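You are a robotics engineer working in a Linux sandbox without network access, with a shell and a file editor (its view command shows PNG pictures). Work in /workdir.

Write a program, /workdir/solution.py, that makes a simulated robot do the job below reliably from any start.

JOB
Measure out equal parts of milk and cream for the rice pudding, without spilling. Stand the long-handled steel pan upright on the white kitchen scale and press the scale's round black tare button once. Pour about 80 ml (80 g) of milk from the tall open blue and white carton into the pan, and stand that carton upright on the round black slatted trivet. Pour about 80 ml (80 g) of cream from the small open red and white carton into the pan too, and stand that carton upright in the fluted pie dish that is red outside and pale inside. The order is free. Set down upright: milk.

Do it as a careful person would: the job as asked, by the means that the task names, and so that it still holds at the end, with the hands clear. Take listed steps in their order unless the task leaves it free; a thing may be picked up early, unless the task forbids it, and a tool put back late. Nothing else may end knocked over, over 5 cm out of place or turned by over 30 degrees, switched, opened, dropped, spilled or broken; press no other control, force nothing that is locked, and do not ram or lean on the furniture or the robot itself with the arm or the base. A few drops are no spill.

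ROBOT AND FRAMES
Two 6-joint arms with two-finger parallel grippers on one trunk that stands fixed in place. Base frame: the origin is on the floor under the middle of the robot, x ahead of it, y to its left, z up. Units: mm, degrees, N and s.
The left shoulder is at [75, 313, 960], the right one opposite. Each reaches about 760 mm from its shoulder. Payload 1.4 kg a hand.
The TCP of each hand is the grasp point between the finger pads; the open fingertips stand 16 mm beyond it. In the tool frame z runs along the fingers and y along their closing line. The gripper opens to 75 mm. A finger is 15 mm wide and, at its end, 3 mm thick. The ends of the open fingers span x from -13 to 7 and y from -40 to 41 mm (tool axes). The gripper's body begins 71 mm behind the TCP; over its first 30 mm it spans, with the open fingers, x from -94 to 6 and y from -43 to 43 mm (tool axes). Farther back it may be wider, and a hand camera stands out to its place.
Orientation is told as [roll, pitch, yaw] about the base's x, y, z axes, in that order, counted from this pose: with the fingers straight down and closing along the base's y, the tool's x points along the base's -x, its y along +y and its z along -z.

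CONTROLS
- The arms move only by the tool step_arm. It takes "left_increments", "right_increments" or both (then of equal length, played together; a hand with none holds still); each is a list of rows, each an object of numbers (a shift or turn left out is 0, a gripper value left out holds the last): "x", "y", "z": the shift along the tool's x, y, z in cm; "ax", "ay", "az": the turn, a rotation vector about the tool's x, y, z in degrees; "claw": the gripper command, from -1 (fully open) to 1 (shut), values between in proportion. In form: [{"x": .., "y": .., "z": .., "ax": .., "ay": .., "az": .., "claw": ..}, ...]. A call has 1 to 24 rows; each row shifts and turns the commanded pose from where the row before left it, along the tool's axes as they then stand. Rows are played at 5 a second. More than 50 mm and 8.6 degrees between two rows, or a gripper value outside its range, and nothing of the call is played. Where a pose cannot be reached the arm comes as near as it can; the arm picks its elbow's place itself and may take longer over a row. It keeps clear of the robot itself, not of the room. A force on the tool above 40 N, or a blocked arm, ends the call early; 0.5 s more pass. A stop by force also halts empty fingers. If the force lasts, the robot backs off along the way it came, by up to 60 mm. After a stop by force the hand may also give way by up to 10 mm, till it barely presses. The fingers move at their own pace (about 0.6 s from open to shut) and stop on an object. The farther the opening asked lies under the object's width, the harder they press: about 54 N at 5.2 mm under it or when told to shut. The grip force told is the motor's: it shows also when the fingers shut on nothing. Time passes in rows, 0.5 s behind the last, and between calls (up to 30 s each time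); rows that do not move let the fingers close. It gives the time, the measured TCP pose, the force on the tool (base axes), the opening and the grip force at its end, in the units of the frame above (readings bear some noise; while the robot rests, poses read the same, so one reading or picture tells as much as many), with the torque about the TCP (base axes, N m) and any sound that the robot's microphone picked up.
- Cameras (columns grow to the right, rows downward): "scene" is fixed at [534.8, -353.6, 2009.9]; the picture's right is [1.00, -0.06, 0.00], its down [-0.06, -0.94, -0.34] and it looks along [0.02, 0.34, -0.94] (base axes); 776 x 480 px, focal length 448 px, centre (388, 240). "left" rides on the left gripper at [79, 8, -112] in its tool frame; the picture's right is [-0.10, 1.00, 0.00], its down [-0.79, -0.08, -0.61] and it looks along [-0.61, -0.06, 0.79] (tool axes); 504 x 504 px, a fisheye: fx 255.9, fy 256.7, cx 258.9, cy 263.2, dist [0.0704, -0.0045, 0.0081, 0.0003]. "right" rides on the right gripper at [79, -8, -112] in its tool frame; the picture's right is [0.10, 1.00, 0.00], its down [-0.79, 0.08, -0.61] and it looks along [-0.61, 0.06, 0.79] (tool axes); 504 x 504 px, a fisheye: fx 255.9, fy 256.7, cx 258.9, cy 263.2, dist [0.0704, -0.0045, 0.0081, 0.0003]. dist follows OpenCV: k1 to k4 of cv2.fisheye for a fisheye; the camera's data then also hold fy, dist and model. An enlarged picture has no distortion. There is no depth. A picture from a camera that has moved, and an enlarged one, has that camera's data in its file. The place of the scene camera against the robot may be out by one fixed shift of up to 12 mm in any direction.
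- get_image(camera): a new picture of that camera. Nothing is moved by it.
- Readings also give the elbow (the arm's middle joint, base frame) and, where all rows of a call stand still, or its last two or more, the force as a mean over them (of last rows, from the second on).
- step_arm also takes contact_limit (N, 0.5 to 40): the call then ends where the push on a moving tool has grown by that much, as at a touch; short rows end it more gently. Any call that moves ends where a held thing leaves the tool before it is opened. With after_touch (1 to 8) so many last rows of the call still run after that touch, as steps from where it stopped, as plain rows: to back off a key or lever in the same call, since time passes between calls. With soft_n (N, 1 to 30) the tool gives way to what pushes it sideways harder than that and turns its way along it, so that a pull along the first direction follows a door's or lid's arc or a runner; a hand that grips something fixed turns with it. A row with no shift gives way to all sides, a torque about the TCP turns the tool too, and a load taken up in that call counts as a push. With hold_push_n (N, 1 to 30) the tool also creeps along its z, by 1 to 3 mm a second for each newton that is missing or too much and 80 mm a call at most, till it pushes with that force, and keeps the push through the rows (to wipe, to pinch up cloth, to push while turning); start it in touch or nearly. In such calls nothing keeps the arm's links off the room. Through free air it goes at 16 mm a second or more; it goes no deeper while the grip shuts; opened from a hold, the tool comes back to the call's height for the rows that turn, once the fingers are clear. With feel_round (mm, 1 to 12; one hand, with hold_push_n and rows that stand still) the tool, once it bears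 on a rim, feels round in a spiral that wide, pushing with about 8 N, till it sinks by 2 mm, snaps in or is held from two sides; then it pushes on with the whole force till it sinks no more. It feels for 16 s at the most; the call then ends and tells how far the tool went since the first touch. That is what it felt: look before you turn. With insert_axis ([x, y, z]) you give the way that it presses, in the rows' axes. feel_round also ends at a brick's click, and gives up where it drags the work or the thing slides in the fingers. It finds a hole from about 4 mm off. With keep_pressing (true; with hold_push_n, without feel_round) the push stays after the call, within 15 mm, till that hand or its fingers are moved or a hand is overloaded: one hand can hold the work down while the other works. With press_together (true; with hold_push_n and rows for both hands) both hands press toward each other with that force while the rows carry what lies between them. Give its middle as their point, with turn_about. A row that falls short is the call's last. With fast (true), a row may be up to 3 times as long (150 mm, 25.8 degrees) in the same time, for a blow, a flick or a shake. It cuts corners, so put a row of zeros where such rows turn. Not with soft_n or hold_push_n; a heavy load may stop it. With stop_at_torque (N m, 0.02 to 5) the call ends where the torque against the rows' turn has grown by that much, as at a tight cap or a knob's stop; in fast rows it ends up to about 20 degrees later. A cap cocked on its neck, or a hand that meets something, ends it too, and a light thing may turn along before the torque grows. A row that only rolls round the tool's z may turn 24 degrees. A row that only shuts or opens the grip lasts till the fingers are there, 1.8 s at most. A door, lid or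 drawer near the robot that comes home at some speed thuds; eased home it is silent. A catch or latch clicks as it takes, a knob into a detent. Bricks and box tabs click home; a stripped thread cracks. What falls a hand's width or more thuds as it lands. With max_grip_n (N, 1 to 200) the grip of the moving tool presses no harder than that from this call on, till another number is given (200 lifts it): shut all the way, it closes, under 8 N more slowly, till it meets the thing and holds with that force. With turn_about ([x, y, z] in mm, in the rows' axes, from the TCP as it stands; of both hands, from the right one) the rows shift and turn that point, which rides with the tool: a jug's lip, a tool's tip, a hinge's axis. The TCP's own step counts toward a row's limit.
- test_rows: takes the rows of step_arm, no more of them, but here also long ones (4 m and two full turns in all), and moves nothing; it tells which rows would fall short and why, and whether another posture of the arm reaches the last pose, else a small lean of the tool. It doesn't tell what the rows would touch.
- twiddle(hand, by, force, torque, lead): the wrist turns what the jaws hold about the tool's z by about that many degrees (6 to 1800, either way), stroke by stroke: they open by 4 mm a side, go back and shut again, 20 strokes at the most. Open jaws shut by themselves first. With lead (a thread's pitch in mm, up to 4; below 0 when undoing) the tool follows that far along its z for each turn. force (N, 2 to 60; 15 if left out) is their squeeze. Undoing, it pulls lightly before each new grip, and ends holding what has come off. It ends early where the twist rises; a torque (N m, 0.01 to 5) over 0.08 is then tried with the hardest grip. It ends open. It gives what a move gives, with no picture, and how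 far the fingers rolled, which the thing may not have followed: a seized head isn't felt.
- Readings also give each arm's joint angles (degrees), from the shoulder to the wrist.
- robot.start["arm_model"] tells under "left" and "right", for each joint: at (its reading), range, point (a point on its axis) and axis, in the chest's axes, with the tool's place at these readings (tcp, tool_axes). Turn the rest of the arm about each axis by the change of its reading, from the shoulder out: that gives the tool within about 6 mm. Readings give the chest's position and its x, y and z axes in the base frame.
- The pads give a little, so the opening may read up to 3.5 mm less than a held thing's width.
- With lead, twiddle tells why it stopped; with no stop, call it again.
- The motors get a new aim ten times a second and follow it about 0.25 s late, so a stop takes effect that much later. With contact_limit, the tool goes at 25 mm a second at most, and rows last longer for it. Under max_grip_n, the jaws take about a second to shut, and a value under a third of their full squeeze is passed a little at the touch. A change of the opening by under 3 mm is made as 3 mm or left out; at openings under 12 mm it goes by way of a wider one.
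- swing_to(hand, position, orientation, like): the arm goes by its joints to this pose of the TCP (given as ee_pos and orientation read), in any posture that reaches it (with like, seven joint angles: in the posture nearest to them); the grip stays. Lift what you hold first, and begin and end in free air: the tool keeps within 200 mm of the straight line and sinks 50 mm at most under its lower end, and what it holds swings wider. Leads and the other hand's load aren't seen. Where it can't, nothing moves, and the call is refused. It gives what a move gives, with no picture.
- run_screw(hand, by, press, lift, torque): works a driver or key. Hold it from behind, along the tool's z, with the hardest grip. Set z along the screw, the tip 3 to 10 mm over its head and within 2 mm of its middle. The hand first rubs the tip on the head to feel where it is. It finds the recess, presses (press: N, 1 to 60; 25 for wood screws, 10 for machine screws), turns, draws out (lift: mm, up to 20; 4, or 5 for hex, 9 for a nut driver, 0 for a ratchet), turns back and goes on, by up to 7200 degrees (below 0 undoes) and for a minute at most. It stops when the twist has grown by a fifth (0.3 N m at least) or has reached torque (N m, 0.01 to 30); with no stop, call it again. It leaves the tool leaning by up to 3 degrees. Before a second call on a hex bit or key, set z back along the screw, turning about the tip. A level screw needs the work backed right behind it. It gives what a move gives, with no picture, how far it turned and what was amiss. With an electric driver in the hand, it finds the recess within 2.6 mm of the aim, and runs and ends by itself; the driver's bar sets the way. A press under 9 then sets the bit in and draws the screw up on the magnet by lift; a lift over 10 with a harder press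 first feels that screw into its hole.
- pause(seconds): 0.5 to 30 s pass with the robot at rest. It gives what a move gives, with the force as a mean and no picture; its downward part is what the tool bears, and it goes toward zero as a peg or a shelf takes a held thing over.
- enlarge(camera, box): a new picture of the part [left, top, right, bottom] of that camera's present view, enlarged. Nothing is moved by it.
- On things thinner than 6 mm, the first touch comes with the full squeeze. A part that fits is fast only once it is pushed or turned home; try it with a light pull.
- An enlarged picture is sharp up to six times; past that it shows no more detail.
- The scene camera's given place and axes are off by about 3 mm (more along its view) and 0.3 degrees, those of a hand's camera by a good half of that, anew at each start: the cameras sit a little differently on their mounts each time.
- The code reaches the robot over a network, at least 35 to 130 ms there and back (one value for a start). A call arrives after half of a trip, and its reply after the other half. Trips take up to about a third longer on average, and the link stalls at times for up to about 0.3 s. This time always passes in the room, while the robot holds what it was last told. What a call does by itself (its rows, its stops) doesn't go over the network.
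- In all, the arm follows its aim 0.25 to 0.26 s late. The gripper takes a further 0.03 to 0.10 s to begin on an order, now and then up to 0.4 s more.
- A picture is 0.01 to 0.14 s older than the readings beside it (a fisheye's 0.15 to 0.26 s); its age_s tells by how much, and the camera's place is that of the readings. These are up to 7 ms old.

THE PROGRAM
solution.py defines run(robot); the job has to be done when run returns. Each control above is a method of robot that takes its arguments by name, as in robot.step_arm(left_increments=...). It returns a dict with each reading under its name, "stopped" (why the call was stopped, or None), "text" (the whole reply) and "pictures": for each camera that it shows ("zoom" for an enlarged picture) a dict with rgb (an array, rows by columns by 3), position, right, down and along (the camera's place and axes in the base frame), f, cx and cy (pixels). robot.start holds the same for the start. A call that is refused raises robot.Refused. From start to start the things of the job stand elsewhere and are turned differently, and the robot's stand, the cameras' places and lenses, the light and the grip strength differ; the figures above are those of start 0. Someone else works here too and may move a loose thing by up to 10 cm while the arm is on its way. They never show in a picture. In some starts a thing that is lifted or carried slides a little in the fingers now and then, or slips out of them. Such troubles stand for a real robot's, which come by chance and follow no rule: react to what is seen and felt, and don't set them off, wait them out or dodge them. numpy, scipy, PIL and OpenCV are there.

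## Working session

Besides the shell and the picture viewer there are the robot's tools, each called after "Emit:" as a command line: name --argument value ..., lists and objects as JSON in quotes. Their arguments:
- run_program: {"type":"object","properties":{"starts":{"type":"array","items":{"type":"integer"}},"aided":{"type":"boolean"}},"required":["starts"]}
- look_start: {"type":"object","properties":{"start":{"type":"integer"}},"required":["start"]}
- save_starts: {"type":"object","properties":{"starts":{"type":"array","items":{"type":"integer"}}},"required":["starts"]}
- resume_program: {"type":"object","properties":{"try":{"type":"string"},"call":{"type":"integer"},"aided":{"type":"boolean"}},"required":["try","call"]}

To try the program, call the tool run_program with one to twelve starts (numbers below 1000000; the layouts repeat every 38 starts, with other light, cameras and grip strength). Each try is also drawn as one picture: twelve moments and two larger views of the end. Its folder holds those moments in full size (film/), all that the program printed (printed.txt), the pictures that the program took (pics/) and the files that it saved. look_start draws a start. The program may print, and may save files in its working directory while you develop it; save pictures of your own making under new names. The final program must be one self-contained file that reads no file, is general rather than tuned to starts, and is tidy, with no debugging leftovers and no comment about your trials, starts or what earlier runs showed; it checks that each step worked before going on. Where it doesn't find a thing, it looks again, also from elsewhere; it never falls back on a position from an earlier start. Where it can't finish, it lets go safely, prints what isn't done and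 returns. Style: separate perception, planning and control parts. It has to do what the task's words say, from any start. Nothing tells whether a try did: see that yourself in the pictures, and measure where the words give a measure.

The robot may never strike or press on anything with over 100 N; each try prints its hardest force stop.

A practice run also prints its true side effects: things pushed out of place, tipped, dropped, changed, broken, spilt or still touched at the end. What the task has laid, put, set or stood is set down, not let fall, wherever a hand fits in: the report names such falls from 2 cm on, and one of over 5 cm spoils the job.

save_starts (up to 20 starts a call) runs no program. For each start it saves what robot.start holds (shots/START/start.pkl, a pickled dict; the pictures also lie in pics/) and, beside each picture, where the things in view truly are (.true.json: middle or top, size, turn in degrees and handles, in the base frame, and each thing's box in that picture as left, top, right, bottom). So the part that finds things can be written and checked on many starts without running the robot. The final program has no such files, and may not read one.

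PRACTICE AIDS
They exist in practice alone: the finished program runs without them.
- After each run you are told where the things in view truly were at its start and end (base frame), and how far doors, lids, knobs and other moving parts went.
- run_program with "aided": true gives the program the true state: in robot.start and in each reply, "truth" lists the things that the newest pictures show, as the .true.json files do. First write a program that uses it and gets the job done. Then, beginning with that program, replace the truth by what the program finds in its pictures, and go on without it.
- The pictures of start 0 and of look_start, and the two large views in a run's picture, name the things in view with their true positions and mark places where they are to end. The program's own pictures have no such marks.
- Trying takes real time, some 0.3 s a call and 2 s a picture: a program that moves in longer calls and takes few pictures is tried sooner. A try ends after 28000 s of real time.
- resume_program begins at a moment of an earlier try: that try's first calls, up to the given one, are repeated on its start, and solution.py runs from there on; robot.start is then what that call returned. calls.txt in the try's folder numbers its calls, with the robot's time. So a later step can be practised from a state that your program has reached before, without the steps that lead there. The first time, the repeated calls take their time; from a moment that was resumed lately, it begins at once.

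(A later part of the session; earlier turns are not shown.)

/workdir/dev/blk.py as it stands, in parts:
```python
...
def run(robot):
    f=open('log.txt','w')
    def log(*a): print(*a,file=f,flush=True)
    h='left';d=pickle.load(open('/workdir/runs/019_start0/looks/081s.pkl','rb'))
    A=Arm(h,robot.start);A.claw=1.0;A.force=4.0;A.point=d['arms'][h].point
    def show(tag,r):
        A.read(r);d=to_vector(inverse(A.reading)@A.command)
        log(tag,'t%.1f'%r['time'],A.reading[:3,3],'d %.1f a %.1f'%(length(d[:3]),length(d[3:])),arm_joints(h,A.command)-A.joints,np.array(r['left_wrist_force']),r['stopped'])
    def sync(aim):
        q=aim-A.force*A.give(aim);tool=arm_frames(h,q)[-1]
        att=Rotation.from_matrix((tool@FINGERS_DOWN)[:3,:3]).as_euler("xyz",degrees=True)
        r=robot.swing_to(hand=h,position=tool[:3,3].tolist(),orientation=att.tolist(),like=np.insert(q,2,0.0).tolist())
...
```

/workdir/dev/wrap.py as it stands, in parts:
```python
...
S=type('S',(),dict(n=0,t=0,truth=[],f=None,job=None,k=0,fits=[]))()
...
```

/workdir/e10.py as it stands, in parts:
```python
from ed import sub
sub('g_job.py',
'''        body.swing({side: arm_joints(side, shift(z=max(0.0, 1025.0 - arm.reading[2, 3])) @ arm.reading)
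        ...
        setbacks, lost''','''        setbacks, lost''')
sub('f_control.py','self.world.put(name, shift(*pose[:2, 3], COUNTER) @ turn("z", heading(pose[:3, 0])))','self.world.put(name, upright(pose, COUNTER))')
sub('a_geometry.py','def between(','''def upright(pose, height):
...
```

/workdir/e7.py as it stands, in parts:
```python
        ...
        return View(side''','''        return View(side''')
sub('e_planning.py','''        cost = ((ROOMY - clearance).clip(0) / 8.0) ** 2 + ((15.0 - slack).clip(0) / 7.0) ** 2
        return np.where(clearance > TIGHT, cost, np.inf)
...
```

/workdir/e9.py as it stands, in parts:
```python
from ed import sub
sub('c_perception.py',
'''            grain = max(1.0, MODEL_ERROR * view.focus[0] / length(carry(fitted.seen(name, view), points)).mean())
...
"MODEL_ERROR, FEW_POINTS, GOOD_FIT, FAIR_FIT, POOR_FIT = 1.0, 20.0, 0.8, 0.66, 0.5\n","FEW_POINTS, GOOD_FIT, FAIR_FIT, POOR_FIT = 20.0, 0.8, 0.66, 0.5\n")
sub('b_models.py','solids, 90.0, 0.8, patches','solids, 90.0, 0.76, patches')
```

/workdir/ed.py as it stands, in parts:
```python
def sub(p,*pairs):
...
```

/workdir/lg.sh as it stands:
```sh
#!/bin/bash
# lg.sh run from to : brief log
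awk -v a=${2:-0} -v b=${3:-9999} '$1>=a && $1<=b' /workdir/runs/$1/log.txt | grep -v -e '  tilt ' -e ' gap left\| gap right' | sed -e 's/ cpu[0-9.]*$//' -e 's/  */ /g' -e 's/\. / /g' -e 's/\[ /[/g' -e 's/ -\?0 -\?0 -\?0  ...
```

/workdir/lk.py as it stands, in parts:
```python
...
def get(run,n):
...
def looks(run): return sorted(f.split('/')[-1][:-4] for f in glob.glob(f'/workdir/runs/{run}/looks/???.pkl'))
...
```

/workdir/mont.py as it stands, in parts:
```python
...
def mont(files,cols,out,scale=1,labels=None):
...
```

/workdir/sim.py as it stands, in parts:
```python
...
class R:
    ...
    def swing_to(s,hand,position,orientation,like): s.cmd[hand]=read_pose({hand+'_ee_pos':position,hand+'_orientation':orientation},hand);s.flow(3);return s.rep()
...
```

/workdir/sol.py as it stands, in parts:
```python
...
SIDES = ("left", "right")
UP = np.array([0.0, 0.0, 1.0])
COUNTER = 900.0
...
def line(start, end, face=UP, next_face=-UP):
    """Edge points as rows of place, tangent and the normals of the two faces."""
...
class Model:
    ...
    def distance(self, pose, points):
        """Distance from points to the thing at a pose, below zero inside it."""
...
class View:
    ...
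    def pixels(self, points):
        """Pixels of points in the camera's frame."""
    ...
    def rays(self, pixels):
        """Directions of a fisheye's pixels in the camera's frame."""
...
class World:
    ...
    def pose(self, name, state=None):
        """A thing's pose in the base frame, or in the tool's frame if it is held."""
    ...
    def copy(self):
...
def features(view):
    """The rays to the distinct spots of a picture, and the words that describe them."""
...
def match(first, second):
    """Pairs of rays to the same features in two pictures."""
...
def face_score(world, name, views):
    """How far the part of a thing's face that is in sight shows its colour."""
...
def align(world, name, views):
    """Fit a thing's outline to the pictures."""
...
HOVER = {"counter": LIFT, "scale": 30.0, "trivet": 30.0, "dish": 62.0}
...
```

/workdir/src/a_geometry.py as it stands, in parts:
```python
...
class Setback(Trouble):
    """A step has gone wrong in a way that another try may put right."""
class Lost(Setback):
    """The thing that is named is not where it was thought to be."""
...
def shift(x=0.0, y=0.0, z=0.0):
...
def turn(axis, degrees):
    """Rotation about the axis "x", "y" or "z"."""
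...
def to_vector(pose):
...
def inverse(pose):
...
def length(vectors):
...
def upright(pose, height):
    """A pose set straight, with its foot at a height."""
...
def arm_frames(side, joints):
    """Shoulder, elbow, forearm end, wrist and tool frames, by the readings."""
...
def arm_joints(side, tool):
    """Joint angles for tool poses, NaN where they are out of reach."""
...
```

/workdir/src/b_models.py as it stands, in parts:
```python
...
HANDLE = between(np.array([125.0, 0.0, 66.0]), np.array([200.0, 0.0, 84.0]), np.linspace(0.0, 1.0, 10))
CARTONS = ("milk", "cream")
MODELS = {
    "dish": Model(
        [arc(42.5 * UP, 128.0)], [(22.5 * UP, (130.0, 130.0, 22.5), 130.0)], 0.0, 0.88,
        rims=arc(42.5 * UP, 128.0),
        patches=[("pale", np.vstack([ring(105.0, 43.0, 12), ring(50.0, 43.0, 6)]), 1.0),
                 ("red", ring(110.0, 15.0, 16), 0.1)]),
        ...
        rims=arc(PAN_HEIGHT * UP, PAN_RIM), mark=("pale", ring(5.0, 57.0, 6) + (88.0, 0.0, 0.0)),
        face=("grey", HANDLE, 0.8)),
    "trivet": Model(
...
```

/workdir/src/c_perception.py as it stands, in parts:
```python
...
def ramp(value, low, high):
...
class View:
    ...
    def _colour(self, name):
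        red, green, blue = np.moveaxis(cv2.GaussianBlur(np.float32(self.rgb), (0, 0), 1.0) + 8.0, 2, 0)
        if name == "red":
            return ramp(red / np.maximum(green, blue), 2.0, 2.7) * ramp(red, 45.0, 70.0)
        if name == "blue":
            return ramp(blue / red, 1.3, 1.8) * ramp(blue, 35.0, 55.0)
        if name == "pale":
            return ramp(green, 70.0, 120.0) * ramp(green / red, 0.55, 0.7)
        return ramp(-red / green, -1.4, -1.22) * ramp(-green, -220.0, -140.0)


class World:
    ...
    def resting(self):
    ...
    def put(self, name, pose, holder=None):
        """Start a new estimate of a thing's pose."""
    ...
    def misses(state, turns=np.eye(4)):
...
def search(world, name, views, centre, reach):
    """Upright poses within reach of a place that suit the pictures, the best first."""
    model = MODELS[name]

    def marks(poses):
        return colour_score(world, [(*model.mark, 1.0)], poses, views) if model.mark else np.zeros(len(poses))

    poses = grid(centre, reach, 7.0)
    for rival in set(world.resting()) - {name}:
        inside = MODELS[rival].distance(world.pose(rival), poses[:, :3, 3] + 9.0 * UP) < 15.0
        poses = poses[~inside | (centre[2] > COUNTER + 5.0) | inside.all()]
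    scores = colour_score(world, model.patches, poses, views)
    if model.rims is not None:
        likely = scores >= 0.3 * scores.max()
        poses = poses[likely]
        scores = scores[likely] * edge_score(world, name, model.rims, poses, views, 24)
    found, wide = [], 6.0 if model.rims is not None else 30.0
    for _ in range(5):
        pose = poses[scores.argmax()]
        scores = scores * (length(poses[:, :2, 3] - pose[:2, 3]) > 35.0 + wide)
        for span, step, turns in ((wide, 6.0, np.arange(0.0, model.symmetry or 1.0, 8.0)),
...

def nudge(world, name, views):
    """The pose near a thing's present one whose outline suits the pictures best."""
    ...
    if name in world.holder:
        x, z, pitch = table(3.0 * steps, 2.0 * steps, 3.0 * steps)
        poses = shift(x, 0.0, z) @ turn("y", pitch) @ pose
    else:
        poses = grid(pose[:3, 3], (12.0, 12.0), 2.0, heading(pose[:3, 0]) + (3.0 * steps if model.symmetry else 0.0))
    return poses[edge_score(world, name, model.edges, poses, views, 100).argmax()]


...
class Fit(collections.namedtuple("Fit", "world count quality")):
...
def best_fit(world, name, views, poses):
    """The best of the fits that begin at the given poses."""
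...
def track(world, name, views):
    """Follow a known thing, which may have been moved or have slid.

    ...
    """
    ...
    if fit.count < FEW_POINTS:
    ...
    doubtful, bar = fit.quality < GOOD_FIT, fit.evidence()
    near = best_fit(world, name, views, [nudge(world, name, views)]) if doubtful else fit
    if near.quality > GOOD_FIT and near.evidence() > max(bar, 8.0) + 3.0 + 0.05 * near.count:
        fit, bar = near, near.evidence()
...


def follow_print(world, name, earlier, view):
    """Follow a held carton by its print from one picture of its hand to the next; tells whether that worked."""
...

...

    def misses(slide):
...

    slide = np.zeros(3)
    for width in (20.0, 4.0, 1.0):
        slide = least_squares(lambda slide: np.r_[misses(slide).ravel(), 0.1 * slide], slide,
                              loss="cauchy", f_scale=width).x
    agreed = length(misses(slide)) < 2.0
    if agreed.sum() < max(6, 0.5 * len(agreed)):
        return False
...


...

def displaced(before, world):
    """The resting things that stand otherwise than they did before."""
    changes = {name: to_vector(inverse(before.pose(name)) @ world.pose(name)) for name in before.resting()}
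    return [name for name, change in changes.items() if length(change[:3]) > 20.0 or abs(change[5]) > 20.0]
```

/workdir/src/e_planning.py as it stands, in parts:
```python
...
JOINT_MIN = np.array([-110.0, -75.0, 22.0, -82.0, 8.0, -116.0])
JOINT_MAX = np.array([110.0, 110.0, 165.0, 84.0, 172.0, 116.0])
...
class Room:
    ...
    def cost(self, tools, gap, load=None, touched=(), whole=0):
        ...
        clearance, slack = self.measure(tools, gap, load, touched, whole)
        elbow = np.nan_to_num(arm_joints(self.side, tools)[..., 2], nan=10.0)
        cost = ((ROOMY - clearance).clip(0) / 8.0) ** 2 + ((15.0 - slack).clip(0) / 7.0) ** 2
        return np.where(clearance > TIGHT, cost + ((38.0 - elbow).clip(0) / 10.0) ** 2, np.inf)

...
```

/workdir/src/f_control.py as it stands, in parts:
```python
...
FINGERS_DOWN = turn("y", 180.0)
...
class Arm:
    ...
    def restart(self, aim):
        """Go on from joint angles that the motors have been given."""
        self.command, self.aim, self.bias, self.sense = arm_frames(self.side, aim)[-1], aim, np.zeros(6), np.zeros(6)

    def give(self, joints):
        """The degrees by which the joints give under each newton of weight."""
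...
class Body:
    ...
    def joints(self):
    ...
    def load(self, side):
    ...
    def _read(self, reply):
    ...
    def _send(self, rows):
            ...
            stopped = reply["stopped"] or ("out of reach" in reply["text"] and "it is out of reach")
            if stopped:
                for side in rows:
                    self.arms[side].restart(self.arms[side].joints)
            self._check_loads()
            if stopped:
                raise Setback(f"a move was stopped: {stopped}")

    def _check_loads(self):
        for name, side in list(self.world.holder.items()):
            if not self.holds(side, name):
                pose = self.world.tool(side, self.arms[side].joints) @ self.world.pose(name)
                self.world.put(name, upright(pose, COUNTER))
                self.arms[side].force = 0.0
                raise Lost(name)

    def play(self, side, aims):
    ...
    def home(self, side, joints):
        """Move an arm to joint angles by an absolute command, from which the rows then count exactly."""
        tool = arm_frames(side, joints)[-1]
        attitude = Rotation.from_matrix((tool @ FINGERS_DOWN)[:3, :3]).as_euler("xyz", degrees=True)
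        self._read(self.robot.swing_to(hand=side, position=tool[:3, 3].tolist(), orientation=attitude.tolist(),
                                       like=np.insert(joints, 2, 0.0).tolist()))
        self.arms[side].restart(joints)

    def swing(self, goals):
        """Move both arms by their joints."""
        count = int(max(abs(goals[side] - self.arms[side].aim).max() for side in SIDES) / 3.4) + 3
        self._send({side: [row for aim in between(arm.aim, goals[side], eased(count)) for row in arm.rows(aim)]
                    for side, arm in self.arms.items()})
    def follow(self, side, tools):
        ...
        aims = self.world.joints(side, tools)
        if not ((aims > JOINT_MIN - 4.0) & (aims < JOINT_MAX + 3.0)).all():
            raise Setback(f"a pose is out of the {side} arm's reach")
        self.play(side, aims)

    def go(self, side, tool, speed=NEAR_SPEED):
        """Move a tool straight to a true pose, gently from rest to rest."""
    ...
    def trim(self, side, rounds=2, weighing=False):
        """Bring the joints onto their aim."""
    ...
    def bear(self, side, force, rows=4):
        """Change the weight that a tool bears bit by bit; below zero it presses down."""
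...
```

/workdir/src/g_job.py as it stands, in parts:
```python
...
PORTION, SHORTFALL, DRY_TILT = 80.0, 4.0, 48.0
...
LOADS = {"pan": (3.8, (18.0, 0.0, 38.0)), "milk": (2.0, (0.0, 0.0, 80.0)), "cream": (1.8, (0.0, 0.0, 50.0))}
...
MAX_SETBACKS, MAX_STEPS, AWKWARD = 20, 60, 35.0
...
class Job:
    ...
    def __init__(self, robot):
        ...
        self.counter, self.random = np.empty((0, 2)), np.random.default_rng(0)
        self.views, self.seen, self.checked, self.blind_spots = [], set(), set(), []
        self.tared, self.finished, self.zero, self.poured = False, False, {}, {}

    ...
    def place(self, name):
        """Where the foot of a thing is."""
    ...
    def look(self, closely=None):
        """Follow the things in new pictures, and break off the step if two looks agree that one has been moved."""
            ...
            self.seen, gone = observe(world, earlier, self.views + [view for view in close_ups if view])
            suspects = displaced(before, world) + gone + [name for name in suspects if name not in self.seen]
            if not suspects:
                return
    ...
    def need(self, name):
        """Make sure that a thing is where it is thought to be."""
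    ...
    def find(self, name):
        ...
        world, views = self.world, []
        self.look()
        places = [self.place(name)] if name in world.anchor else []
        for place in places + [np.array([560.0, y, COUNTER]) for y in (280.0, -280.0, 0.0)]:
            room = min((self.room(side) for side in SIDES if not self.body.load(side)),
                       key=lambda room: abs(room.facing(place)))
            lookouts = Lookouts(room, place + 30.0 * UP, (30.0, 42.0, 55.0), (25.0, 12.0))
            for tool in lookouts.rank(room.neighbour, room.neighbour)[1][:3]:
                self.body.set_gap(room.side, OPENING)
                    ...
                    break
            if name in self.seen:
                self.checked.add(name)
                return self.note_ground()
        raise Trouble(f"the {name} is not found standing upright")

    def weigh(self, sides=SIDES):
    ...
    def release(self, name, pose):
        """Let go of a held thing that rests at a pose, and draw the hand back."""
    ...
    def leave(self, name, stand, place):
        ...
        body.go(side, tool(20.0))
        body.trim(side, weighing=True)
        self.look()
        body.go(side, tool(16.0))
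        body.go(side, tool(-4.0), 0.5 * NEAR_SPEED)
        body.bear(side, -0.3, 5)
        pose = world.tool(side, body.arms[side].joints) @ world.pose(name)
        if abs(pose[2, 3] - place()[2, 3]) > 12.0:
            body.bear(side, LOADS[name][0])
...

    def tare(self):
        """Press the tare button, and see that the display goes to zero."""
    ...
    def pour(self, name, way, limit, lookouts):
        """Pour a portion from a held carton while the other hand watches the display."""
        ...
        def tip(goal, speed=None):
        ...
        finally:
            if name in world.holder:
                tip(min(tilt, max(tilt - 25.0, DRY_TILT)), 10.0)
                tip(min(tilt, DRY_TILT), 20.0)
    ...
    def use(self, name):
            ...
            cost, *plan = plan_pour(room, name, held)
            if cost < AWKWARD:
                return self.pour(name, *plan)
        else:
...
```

```bash
cd /workdir; cat > f5.py <<'E'
from lk import *
ims=[]
for R,a,b in (('019_start16','175','183'),('019_start0','205','210'),('019_start0','227','333')):
    L=looks(R);b=[x for x in L if x>a][0]
    w0,V0,_=get(R,a);w,V,_=get(R,b);(name,h),=w.holder.items();k=SIDES.index(h)
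    e,v=V0[k],V[k];model=MODELS[name];held=w.pose(name)
    rays0=match(features(e),features(v));rays=rays0@v.mount[:3,:3].T
    points=np.tile(v.mount[:3,3],(len(rays),1))
    for _ in range(20): points=points+model.distance(held,points).clip(max=50.)[:,None]*rays[:,0]
    pr=model.distance(held,points)<.5
    print(R,a,b,len(features(e)[0]),len(rays),pr.sum())
    A,B=e.rgb.copy(),v.rgb.copy()
    for r in rays0[pr]:
        p,q=v.pixels(r).astype(int);cv2.line(B,tuple(p),tuple(q),(0,255,0),1);cv2.circle(B,tuple(q),3,(255,0,0))
    ims+=[A[::-1,::-1].copy(),B[::-1,::-1].copy()]
mont([ims[i] for i in (0,2,4,1,3,5)],3,'v/a.png')
E
python f5.py
```

```text
019_start16 175 183 590 41 18
019_start0 205 210 470 75 3
019_start0 227 233 442 26 0
```

View /workdir/v/a.png

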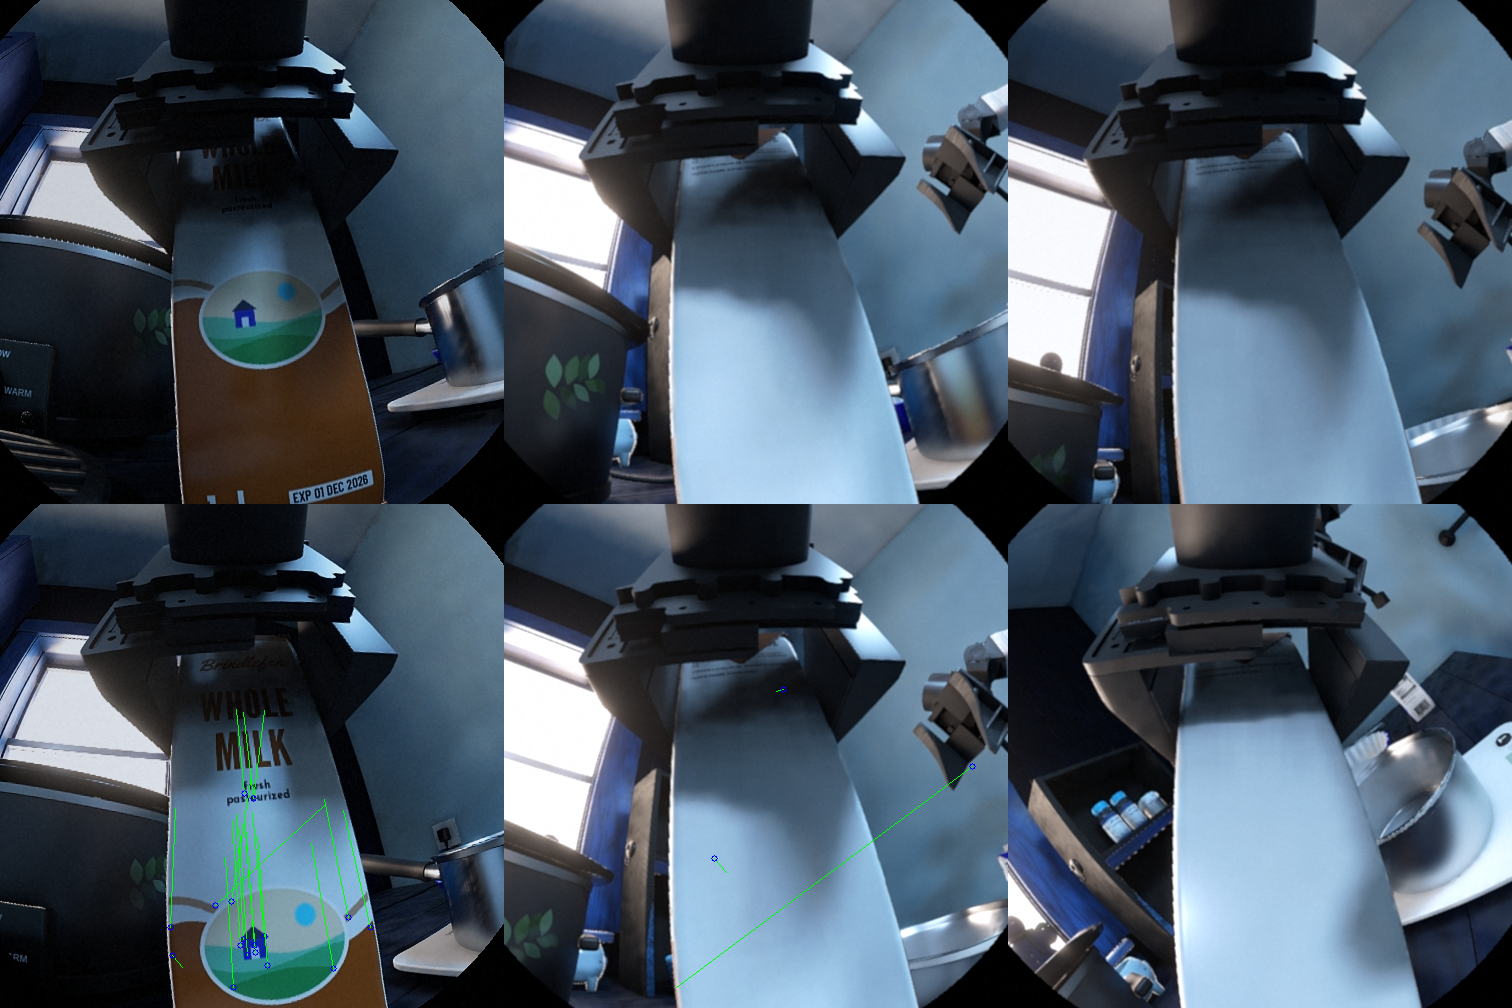

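```bash
cd /workdir; python lk.py 019_start30 491:l:trivet 495:l:trivet 713:l:trivet 713:r:trivet 713:r:cream 019 2>/dev/null; python lk.py 019_start30 491:l:trivet 495:l:trivet 713:l:trivet 713:r:trivet 713:r:cream 724:r:cream; cat > f1.py <<'E'
from lk import *
for R,n,t in (('019_start30','491','trivet'),('019_start30','495','trivet'),('019_start30','713','trivet'),('019_start30','713','cream'),('019_start50','293','trivet')):
    w,V,T=get(R,n)
    f=align(w,t,V)
    print(n,t,f.count,f.quality,MODELS[t].face and face_score(f.world,t,V))
E
python f1.py; W=230 ./lg.sh 019_start50 285 320;  W=230 ./lg.sh 019_start46 460 490
```

```text
491 trivet 90.63024732489858 0.48444591439754797 0.9958821321343198
495 trivet 85.95239860483237 0.5148719875492266 0.9507120072995662
713 trivet 56.91120420972563 0.4500502817941092 0.9807309223846955
713 cream 41.00760916798002 0.6098273684554946 None
293 trivet 37.17695843564152 0.6297148135021888 0.6029654935435959
286 303.3 trim left off [0.1 -0.6 1.4] bias [0.2 -0.3 0 -0.1 0 -0.1] F1.1
289 304.4 look PRI 0:100 dis 32:66/67/11/66/23/9/9 cre 10:100 sca 96:102 pan 144:116 tri 16:83 held[599 120 954|-36 l0.5] F1.1 gap66.3 true tilt 1
289 304.4 LEAVE milk trivet [616 338 918|4 l0.2]
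289 304.4 route left (596 122 1069|-36 6 -0) (612 338 1065|4 6 -0)
293 310.2 look PRI 0:100 dis 32:64/72/64/16/64/64/64 cre 0:0 sca 96:100 pan 112:125 tri 37:61/56/60 held[618 336 953|4 l0.3] F1.1 gap66.3 true tilt 1
293 310.2 NEED trivet
303 319.2 !!! Lost trivet
303 319.2 look PRI 0:100 dis 32:64/61/64/15/64/64/64 cre 0:0 sca 107:100 pan 160:115 tri 121:29/45/45 PRI 0:100 dis 32:67/72/61/24/46/46/46 cre 0:0 sca 107:99 pan 161:109 tri 121:47/46/45 held[619 337 952|4 l0.3] F1.1 gap66.3 true
303 319.2 FIND trivet
306 321.6 look PRI 0:100 dis 32:65/64/61/14/20/49/49 cre 0:0 sca 96:98 pan 112:128 tri 37:59/57/54 held[619 337 952|4 l0.3] F1.1 gap66.3 true tilt 1
306 321.6 route right (524 -164 1133|59 30 0) (379 79 1149|48 42 -0)
310 327.3 look PRI 0:100 dis 0:0 cre 0:0 sca 30:104 pan 82:122 tri 39:111 Dtri[1.7 -2.1 -0] Dr[-0.5 -1.1 0.9] held[619 337 953|4 l0.4] F1.1 gap66.3 true tilt 1
310 327.3 route right (378 78 1150|48 42 -0) (468 6 1149|35 42 0)
314 331.0 look PRI 0:100 dis 23:82 cre 0:0 sca 40:103 pan 115:101 tri 40:99 Ddis[0.2 -2 0] held[619 337 953|4 l0.4] F1.1 gap66.3 true tilt 1
314 331.0 found tri 82:97/42/101/97
314 331.0 LEAVE milk trivet [618 338 918|-34 l0.2]
314 331.0 route left (612 338 1065|4 6 -0) (615 340 1066|-34 6 -0)
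318 337.6 look PRI 0:100 dis 37:88 cre 0:0 sca 61:102 pan 169:91 tri 40:91 Dl[-0.1 -0.8 2.1] held[621 336 953|-33 l0.3] F1.1 gap66.3 true tilt 1
462 457.7 bear right off [1.7 0.7 1 ] F-0.3
468 464.6 look dis 132:98 mil 56:116 cre 57:62/74/78 sca 118:99 pan 143:111 tri 25:75/70/38/0 
468 464.6 NEED cream
474 469.0 look dis 320:89 mil 56:112 cre 123:56/75/75 sca 125:102 pan 178:99 tri 25:70/74/20/17/114 Ddis[1.8 -1.1 -0.1 -0.1 -0 0.4]
474 469.0 !!! Lost cream
474 469.0 FIND cream
477 472.3 look dis 132:97 mil 56:112 cre 57:28/76/80/46/79 sca 117:103 pan 142:115 tri 25:75/75/102 Dcre[1 -4.8 -0 0 -0 4.6]
477 472.3 route right (649 -350 1008|24 21 -0) (626 -301 1057|-12 42 -0)
481 478.2 look dis 140:87 mil 44:116 cre 63:66/70/73/60 sca 104:107 pan 103:124 tri 25:81 
481 478.2 route right (626 -301 1057|-12 42 -0) (626 -342 1057|12 42 0)
485 482.7 look dis 141:83 mil 44:116 cre 61:90 sca 121:107 pan 145:110 tri 25:74/79/143/19/7/0/28 Dcre[1.7 -1 -0.1 -0 0 -2.9]
485 482.7 found cre 89:37/26/76/74/60/44
485 482.7 PARK left
485 482.7 route left (435 122 1201|-23 40 -0) (304 258 1189|-10 48 -2)
489 488.8 look dis 132:76/81/82 mil 49:117 cre 57:89 sca 89:103 pan 116:102 tri 42:104 Ddis[1.6 -1.5 -0.1 0.2 0 -0.2] Dmil[-1.8 -1.3 -0 0 0 -0.2]
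489 488.8 PARK right
489 488.8 route right (624 -342 1058|12 42 -0) (300 -258 1196|8 45 1)
```

View /workdir/v/a.png

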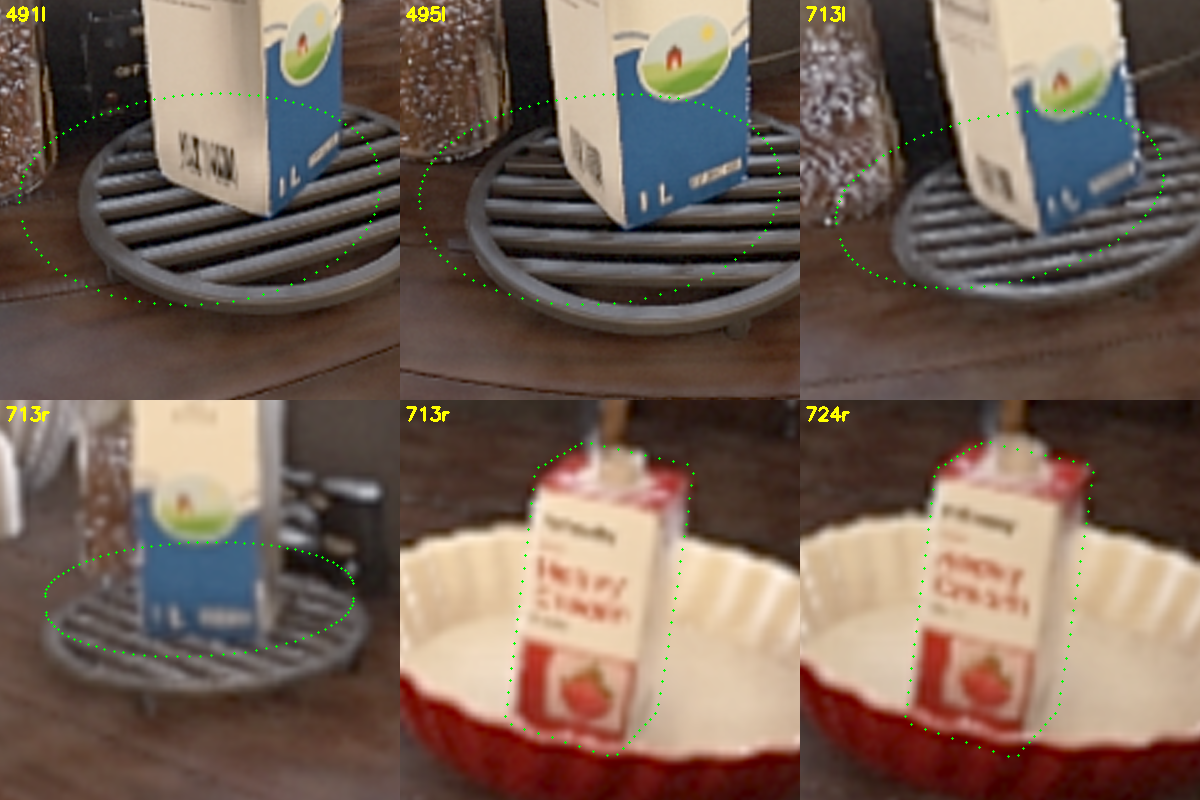

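```bash
cd /workdir; cp -r src src_019; cat > p1.py <<'E'
from ed import sub
sub('c_perception.py',
'''        return ramp(-red / green, -1.4, -1.22) * ramp(-green, -220.0, -140.0)''',
'''        neutral = ramp(-red / green, -1.4, -1.22)
        return neutral * ramp(-green, -220.0, -140.0) if name == "grey" else neutral''',
'''    for rival in set(world.resting()) - {name}:
        inside = MODELS[rival].distance(world.pose(rival), poses[:, :3, 3] + 9.0 * UP) < 15.0
        poses = poses[~inside | (centre[2] > COUNTER + 5.0) | inside.all()]
''',
'''    for rival in set(world.resting()) - {name}:
        if abs(world.pose(rival)[2, 3] - centre[2]) < 4.0:
            inside = MODELS[rival].distance(world.pose(rival), poses[:, :3, 3] + 9.0 * UP) < 15.0
            poses = poses[~inside | inside.all()]
''',
'''        poses = shift(x, 0.0, z) @ turn("y", pitch) @ pose
''',
'''        poses = shift(x, 0.0, z) @ turn("y", pitch) @ pose
        if name in CARTONS:
            poses = np.vstack([poses, (poses[abs(pitch) + abs(x) + abs(z) < 7.0, None] @ shift(z=-SLIDES)).reshape(-1, 4, 4)])
''',
'''    near = best_fit(world, name, views, [nudge(world, name, views)]) if doubtful else fit
''',
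'''    near = best_fit(world, name, views, [nudge(world, name, views)]) if doubtful or name in world.holder else fit
''',
'''    slide = np.zeros(3)
    for width''',
'''    slide = min(np.outer(-SLIDES, (held[0, 2], held[2, 2], 0.0)),
                key=lambda slide: np.log(10.0 + length(misses(slide))).sum())
    for width''',
'''    agreed = length(misses(slide)) < 2.0
''',
'''    agreed = length(misses(slide)) < 2.0 + 0.06 * length(slide[:2])
''',
'''def nudge(world''','''SLIDES = np.arange(0.0, 70.0, 3.0)


def nudge(world''',
'''def displaced(before, world):''',
'''def differ(first, second, distance, angle):
    """Whether two poses lie farther apart than a distance or an angle."""
    change = to_vector(inverse(first) @ second)
    return length(change[:3]) > distance or length(change[3:]) > angle


def displaced(before, world):''',
('''    changes = {name: to_vector(inverse(before''','''or abs(change[5]) > 20.0]'''),
'''    return [name for name in before.resting() if differ(before.pose(name), world.pose(name), 20.0, 20.0)]''')
sub('b_models.py','face=("grey", HANDLE, 0.8)','face=("neutral", HANDLE, 0.8)')
sub('e_planning.py',
'''        elbow = np.nan_to_num(arm_joints(self.side, tools)[..., 2], nan=10.0)
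''','''        elbow = np.nan_to_num(np.minimum(arm_joints(self.side, tools), self.world.joints(self.side, tools))[..., 2], nan=10.0)
''','((38.0 - elbow).clip(0) / 10.0) ** 2','((42.0 - elbow).clip(0) / 5.0) ** 2')
sub('f_control.py',
'''        """Go on from joint angles that the motors have been given."""
        self.command, self.aim, self.bias, self.sense = arm_frames(self.side, aim)[-1], aim, np.zeros(6), np.zeros(6)
''','''        """Go on from joint angles at which the arm is at rest."""
        self.aim, self.bias, self.sense = aim, np.zeros(6), np.zeros(6)
        self.command = arm_frames(self.side, aim - self.force * self.give(aim))[-1]
''',
'''            if stopped:
                for side in rows:
                    self.arms[side].restart(self.arms[side].joints)
            self._check_loads()
            if stopped:
                raise Setback(f"a move was stopped: {stopped}")
''','''            try:
                self._check_loads()
            finally:
                for side in rows if stopped else ():
                    with contextlib.suppress(self.robot.Refused):
                        self.home(side, self.arms[side].joints)
            if stopped:
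                raise Setback(f"a move was stopped: {stopped}")
''',
('''        tool = arm_frames(side, joints)[-1]
        attitude''','''        self.arms[side].restart(joints)
'''),
'''        self.arms[side].restart(joints)
        tool = self.arms[side].command
        attitude = Rotation.from_matrix((tool @ FINGERS_DOWN)[:3, :3]).as_euler("xyz", degrees=True)
        self._read(self.robot.swing_to(hand=side, position=tool[:3, 3].tolist(), orientation=attitude.tolist(),
                                       like=np.insert(joints, 2, 0.0).tolist()))
''',
'''        if not ((aims > JOINT_MIN - 4.0) & (aims < JOINT_MAX + 3.0)).all():
            raise Setback(f"a pose is out of the {side} arm's reach")
        self.play(side, aims)
''','''        reached = ((aims > JOINT_MIN - 4.0) & (aims < JOINT_MAX + 3.0)).all(1)
        if not reached[-1]:
            raise Setback(f"a pose is out of the {side} arm's reach")
        self.play(side, aims[reached])
''')
E
cat ed.py; python p1.py && ./build.sh && tail -5 src/c_perception.py && sed -n '/def home/,/def swing/p' src/f_control.py
```

```text
def sub(p,*pairs):
    p='/workdir/src/'+p;s=open(p).read()
    for a,b in zip(pairs[::2],pairs[1::2]):
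        if isinstance(a,tuple): a=s[s.index(a[0]):s.index(a[1],s.index(a[0])) if a[1] else None]
        assert s.count(a)==1,(p,a,s.count(a));s=s.replace(a,b)
    open(p,'w').write(s)


def displaced(before, world):
    """The resting things that stand otherwise than they did before."""
    return [name for name in before.resting() if differ(before.pose(name), world.pose(name), 20.0, 20.0)]or abs(change[5]) > 20.0]
    def home(self, side, joints):
        """Move an arm to joint angles by an absolute command, from which the rows then count exactly."""
        self.arms[side].restart(joints)
        tool = self.arms[side].command
        attitude = Rotation.from_matrix((tool @ FINGERS_DOWN)[:3, :3]).as_euler("xyz", degrees=True)
        self._read(self.robot.swing_to(hand=side, position=tool[:3, 3].tolist(), orientation=attitude.tolist(),
                                       like=np.insert(joints, 2, 0.0).tolist()))
        self.arms[side].restart(joints)

    def swing(self, goals):
```

```bash
cd /workdir; cat > p2.py <<'E'
from ed import sub
sub('c_perception.py','or abs(change[5]) > 20.0]','')
sub('f_control.py',
'''like=np.insert(joints, 2, 0.0).tolist()))
        self.arms[side].restart(joints)
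''','''like=np.insert(joints, 2, 0.0).tolist()))
''',
('''            try:
                self._check_loads()''','''    def _check_loads'''),
'''            self._check_loads()
            if stopped:
                for side in rows:
                    self._settle(side)
                raise Setback(f"a move was stopped: {stopped}")

    def _settle(self, side):
        """Hold an arm where it has got to."""
        with contextlib.suppress(self.robot.Refused):
            self.home(side, self.arms[side].joints)

''',
'''                self.arms[side].force = 0.0
                raise Lost(name)''','''                self.arms[side].force = 0.0
                self._settle(side)
                raise Lost(name)''')
sub('g_job.py',
'''        self.views, self.seen, self.checked, self.blind_spots = [], set(), set(), []
''','''        self.views, self.seen, self.checked, self.faint, self.blind_spots = [], set(), set(), set(), []
''',
'''            suspects = displaced(before, world) + gone + [name for name in suspects if name not in self.seen]
''','''            suspects = [name for name in suspects if name not in self.seen]
            suspects = displaced(before, world) + [name for name in gone if name not in self.faint] + suspects
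''',
'''            if name in self.seen:
                self.checked.add(name)
''','''            if name in self.seen:
                self.checked.add(name)
                if places and length(self.place(name) - places[0]) < 10.0:
                    self.faint.add(name)
''',
'''                self.look()

    def park''','''                self.look()
                if load and differ(load[1], self.world.pose(load[0]), 14.0, 12.0):
                    drop = (body.tool(side) @ (load[1] - self.world.pose(load[0])))[2, 3]
                    body.go(side, shift(z=max(drop, 0.0)) @ body.tool(side))
                    raise Setback(f"the {load[0]} has slid in the fingers")

    def park''',
('''        if abs(pose[2, 3] - place()[2, 3]) > 12.0:''','''    def tare'''),
'''        gap = pose[2, 3] - place()[2, 3]
        if abs(gap) > 12.0:
            world.put(name, world.pose(name) @ shift(z=-gap), side)
            body.bear(side, LOADS[name][0])
            body.go(side, tool(HOVER[stand]))
            raise Setback(f"the {name} does not come to rest on the {stand} where it should")
        self.release(name, upright(pose, place()[2, 3]))
        self.look()
        self.park(side)
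        self.need(name)

''',
'''            self.look()
            tip(DRY_TILT, 22.0)
            grams = read''','''            self.look()
            body.go(side, tool(np.array(DRY_TILT)))
            grams = read''',
('''            if name in world.holder:
                tip(min(tilt, max''','''        body.trim(side, weighing=True)
        self.look()

    def to_pour'''),
'''            for goal, speed in ((max(tilt - 25.0, DRY_TILT), 10.0), (DRY_TILT, 20.0), (0.0, 22.0)):
                with contextlib.suppress(Setback):
                    if name in world.holder:
                        tip(min(tilt, goal), speed)
''',
'''            if cost < AWKWARD:
                return self.pour(name, *plan)''',
'''            if cost < AWKWARD and inverse(held)[2, 3] < MODELS[name].height - 10.0:
                return self.pour(name, *plan)''')
E
python p2.py && ./build.sh && cat > f6.py <<'E'
from lk import *
for R,a in (('019_start16','175'),('019_start0','205'),('019_start0','227'),('019_start16','183'),('019_start40','0')):
    L=looks(R)
    if a=='0': continue
    b=[x for x in L if x>a][0]
    w0,V0,_=get(R,a);w,V,_=get(R,b);(name,h),=w.holder.items();k=SIDES.index(h)
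    p=w.pose(name);w1=w.copy()
    print(R,a,b,follow_print(w1,name,V0[k],V[k]),to_vector(inverse(p)@w1.pose(name)))
    w1=w.copy();t=time.time();S.fits=[]
    print('   track',track(w1,name,V),to_vector(inverse(p)@w1.pose(name)),time.time()-t)
E
python f6.py
```

```text
019_start16 175 183 True [ -0.   -0.  -39.9  -1.5   0.    0. ]
   track True [  0.6   2.3 -43.9   1.1  -0.    3.7] 0.45357489585876465
019_start0 205 210 False [-0. -0.  0.  0.  0.  0.]
   track True [-2.2  1.4 -9.6  0.6  0.6 -1.4] 0.4442133903503418
019_start0 227 233 False [ 0.  0.  0.  0. -0.  0.]
   track True [-0.3 -1.1  5.2 -0.3  0.3 -1.1] 0.4427034854888916
019_start16 183 187 True [ 0.   0.1 -0.   0.  -0.   0. ]
   track True [  0.9   0.2 -35.7  -0.5   0.2   3.4] 0.43813586235046387
```

```bash
cd /workdir && ls && wc -l src/*.py sol.py && cat build.sh && cat devsol.py
```

```text
__pycache__
bed.py
build.sh
cam1.py
cam2.py
cam3.py
cam4.py
cam5.py
cam6.py
cam7.py
cam8.py
chain.py
cmdoff.py
crop.py
crop2.py
dev
devsol.py
dry.py
e1.py
e10.py
e2.py
e3.py
e4.py
e5.py
e6.py
e7.py
e8.py
e9.py
ed.py
err1.py
est.py
f1.py
f2.py
f3.py
f4.py
f5.py
f6.py
feas.py
fr.py
k0.py
lg.sh
lk.py
meas.py
mon.sh
mont.py
moves.py
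o0.txt
o1.txt
ocr0.py
ocr1.py
ocr2.py
off.py
osc.py
p1.py
p2.py
pics
plan0.py
plan1.py
plan2.py
runs
sfm0.py
sfm1.py
sfm2.py
shape.py
shots
sim.py
sol.py
solution.py
src
src_015
src_019
start0
summ.py
t1.py
t10.py
t11.py
t12.py
t13.py
t2.py
t3.py
t4.py
t5.py
t6.py
t7.py
t7b.py
t8.py
t9.py
v
   195 src/a_geometry.py
   153 src/b_models.py
   534 src/c_perception.py
    57 src/d_display.py
   395 src/e_planning.py
   244 src/f_control.py
   432 src/g_job.py
  2010 sol.py
  4020 total
#!/bin/bash
cd /workdir; cat src/[a-z]_*.py > sol.py
import sys; sys.path.insert(0,'/workdir/dev')
import wrap
def run(robot): wrap.run(robot)
```

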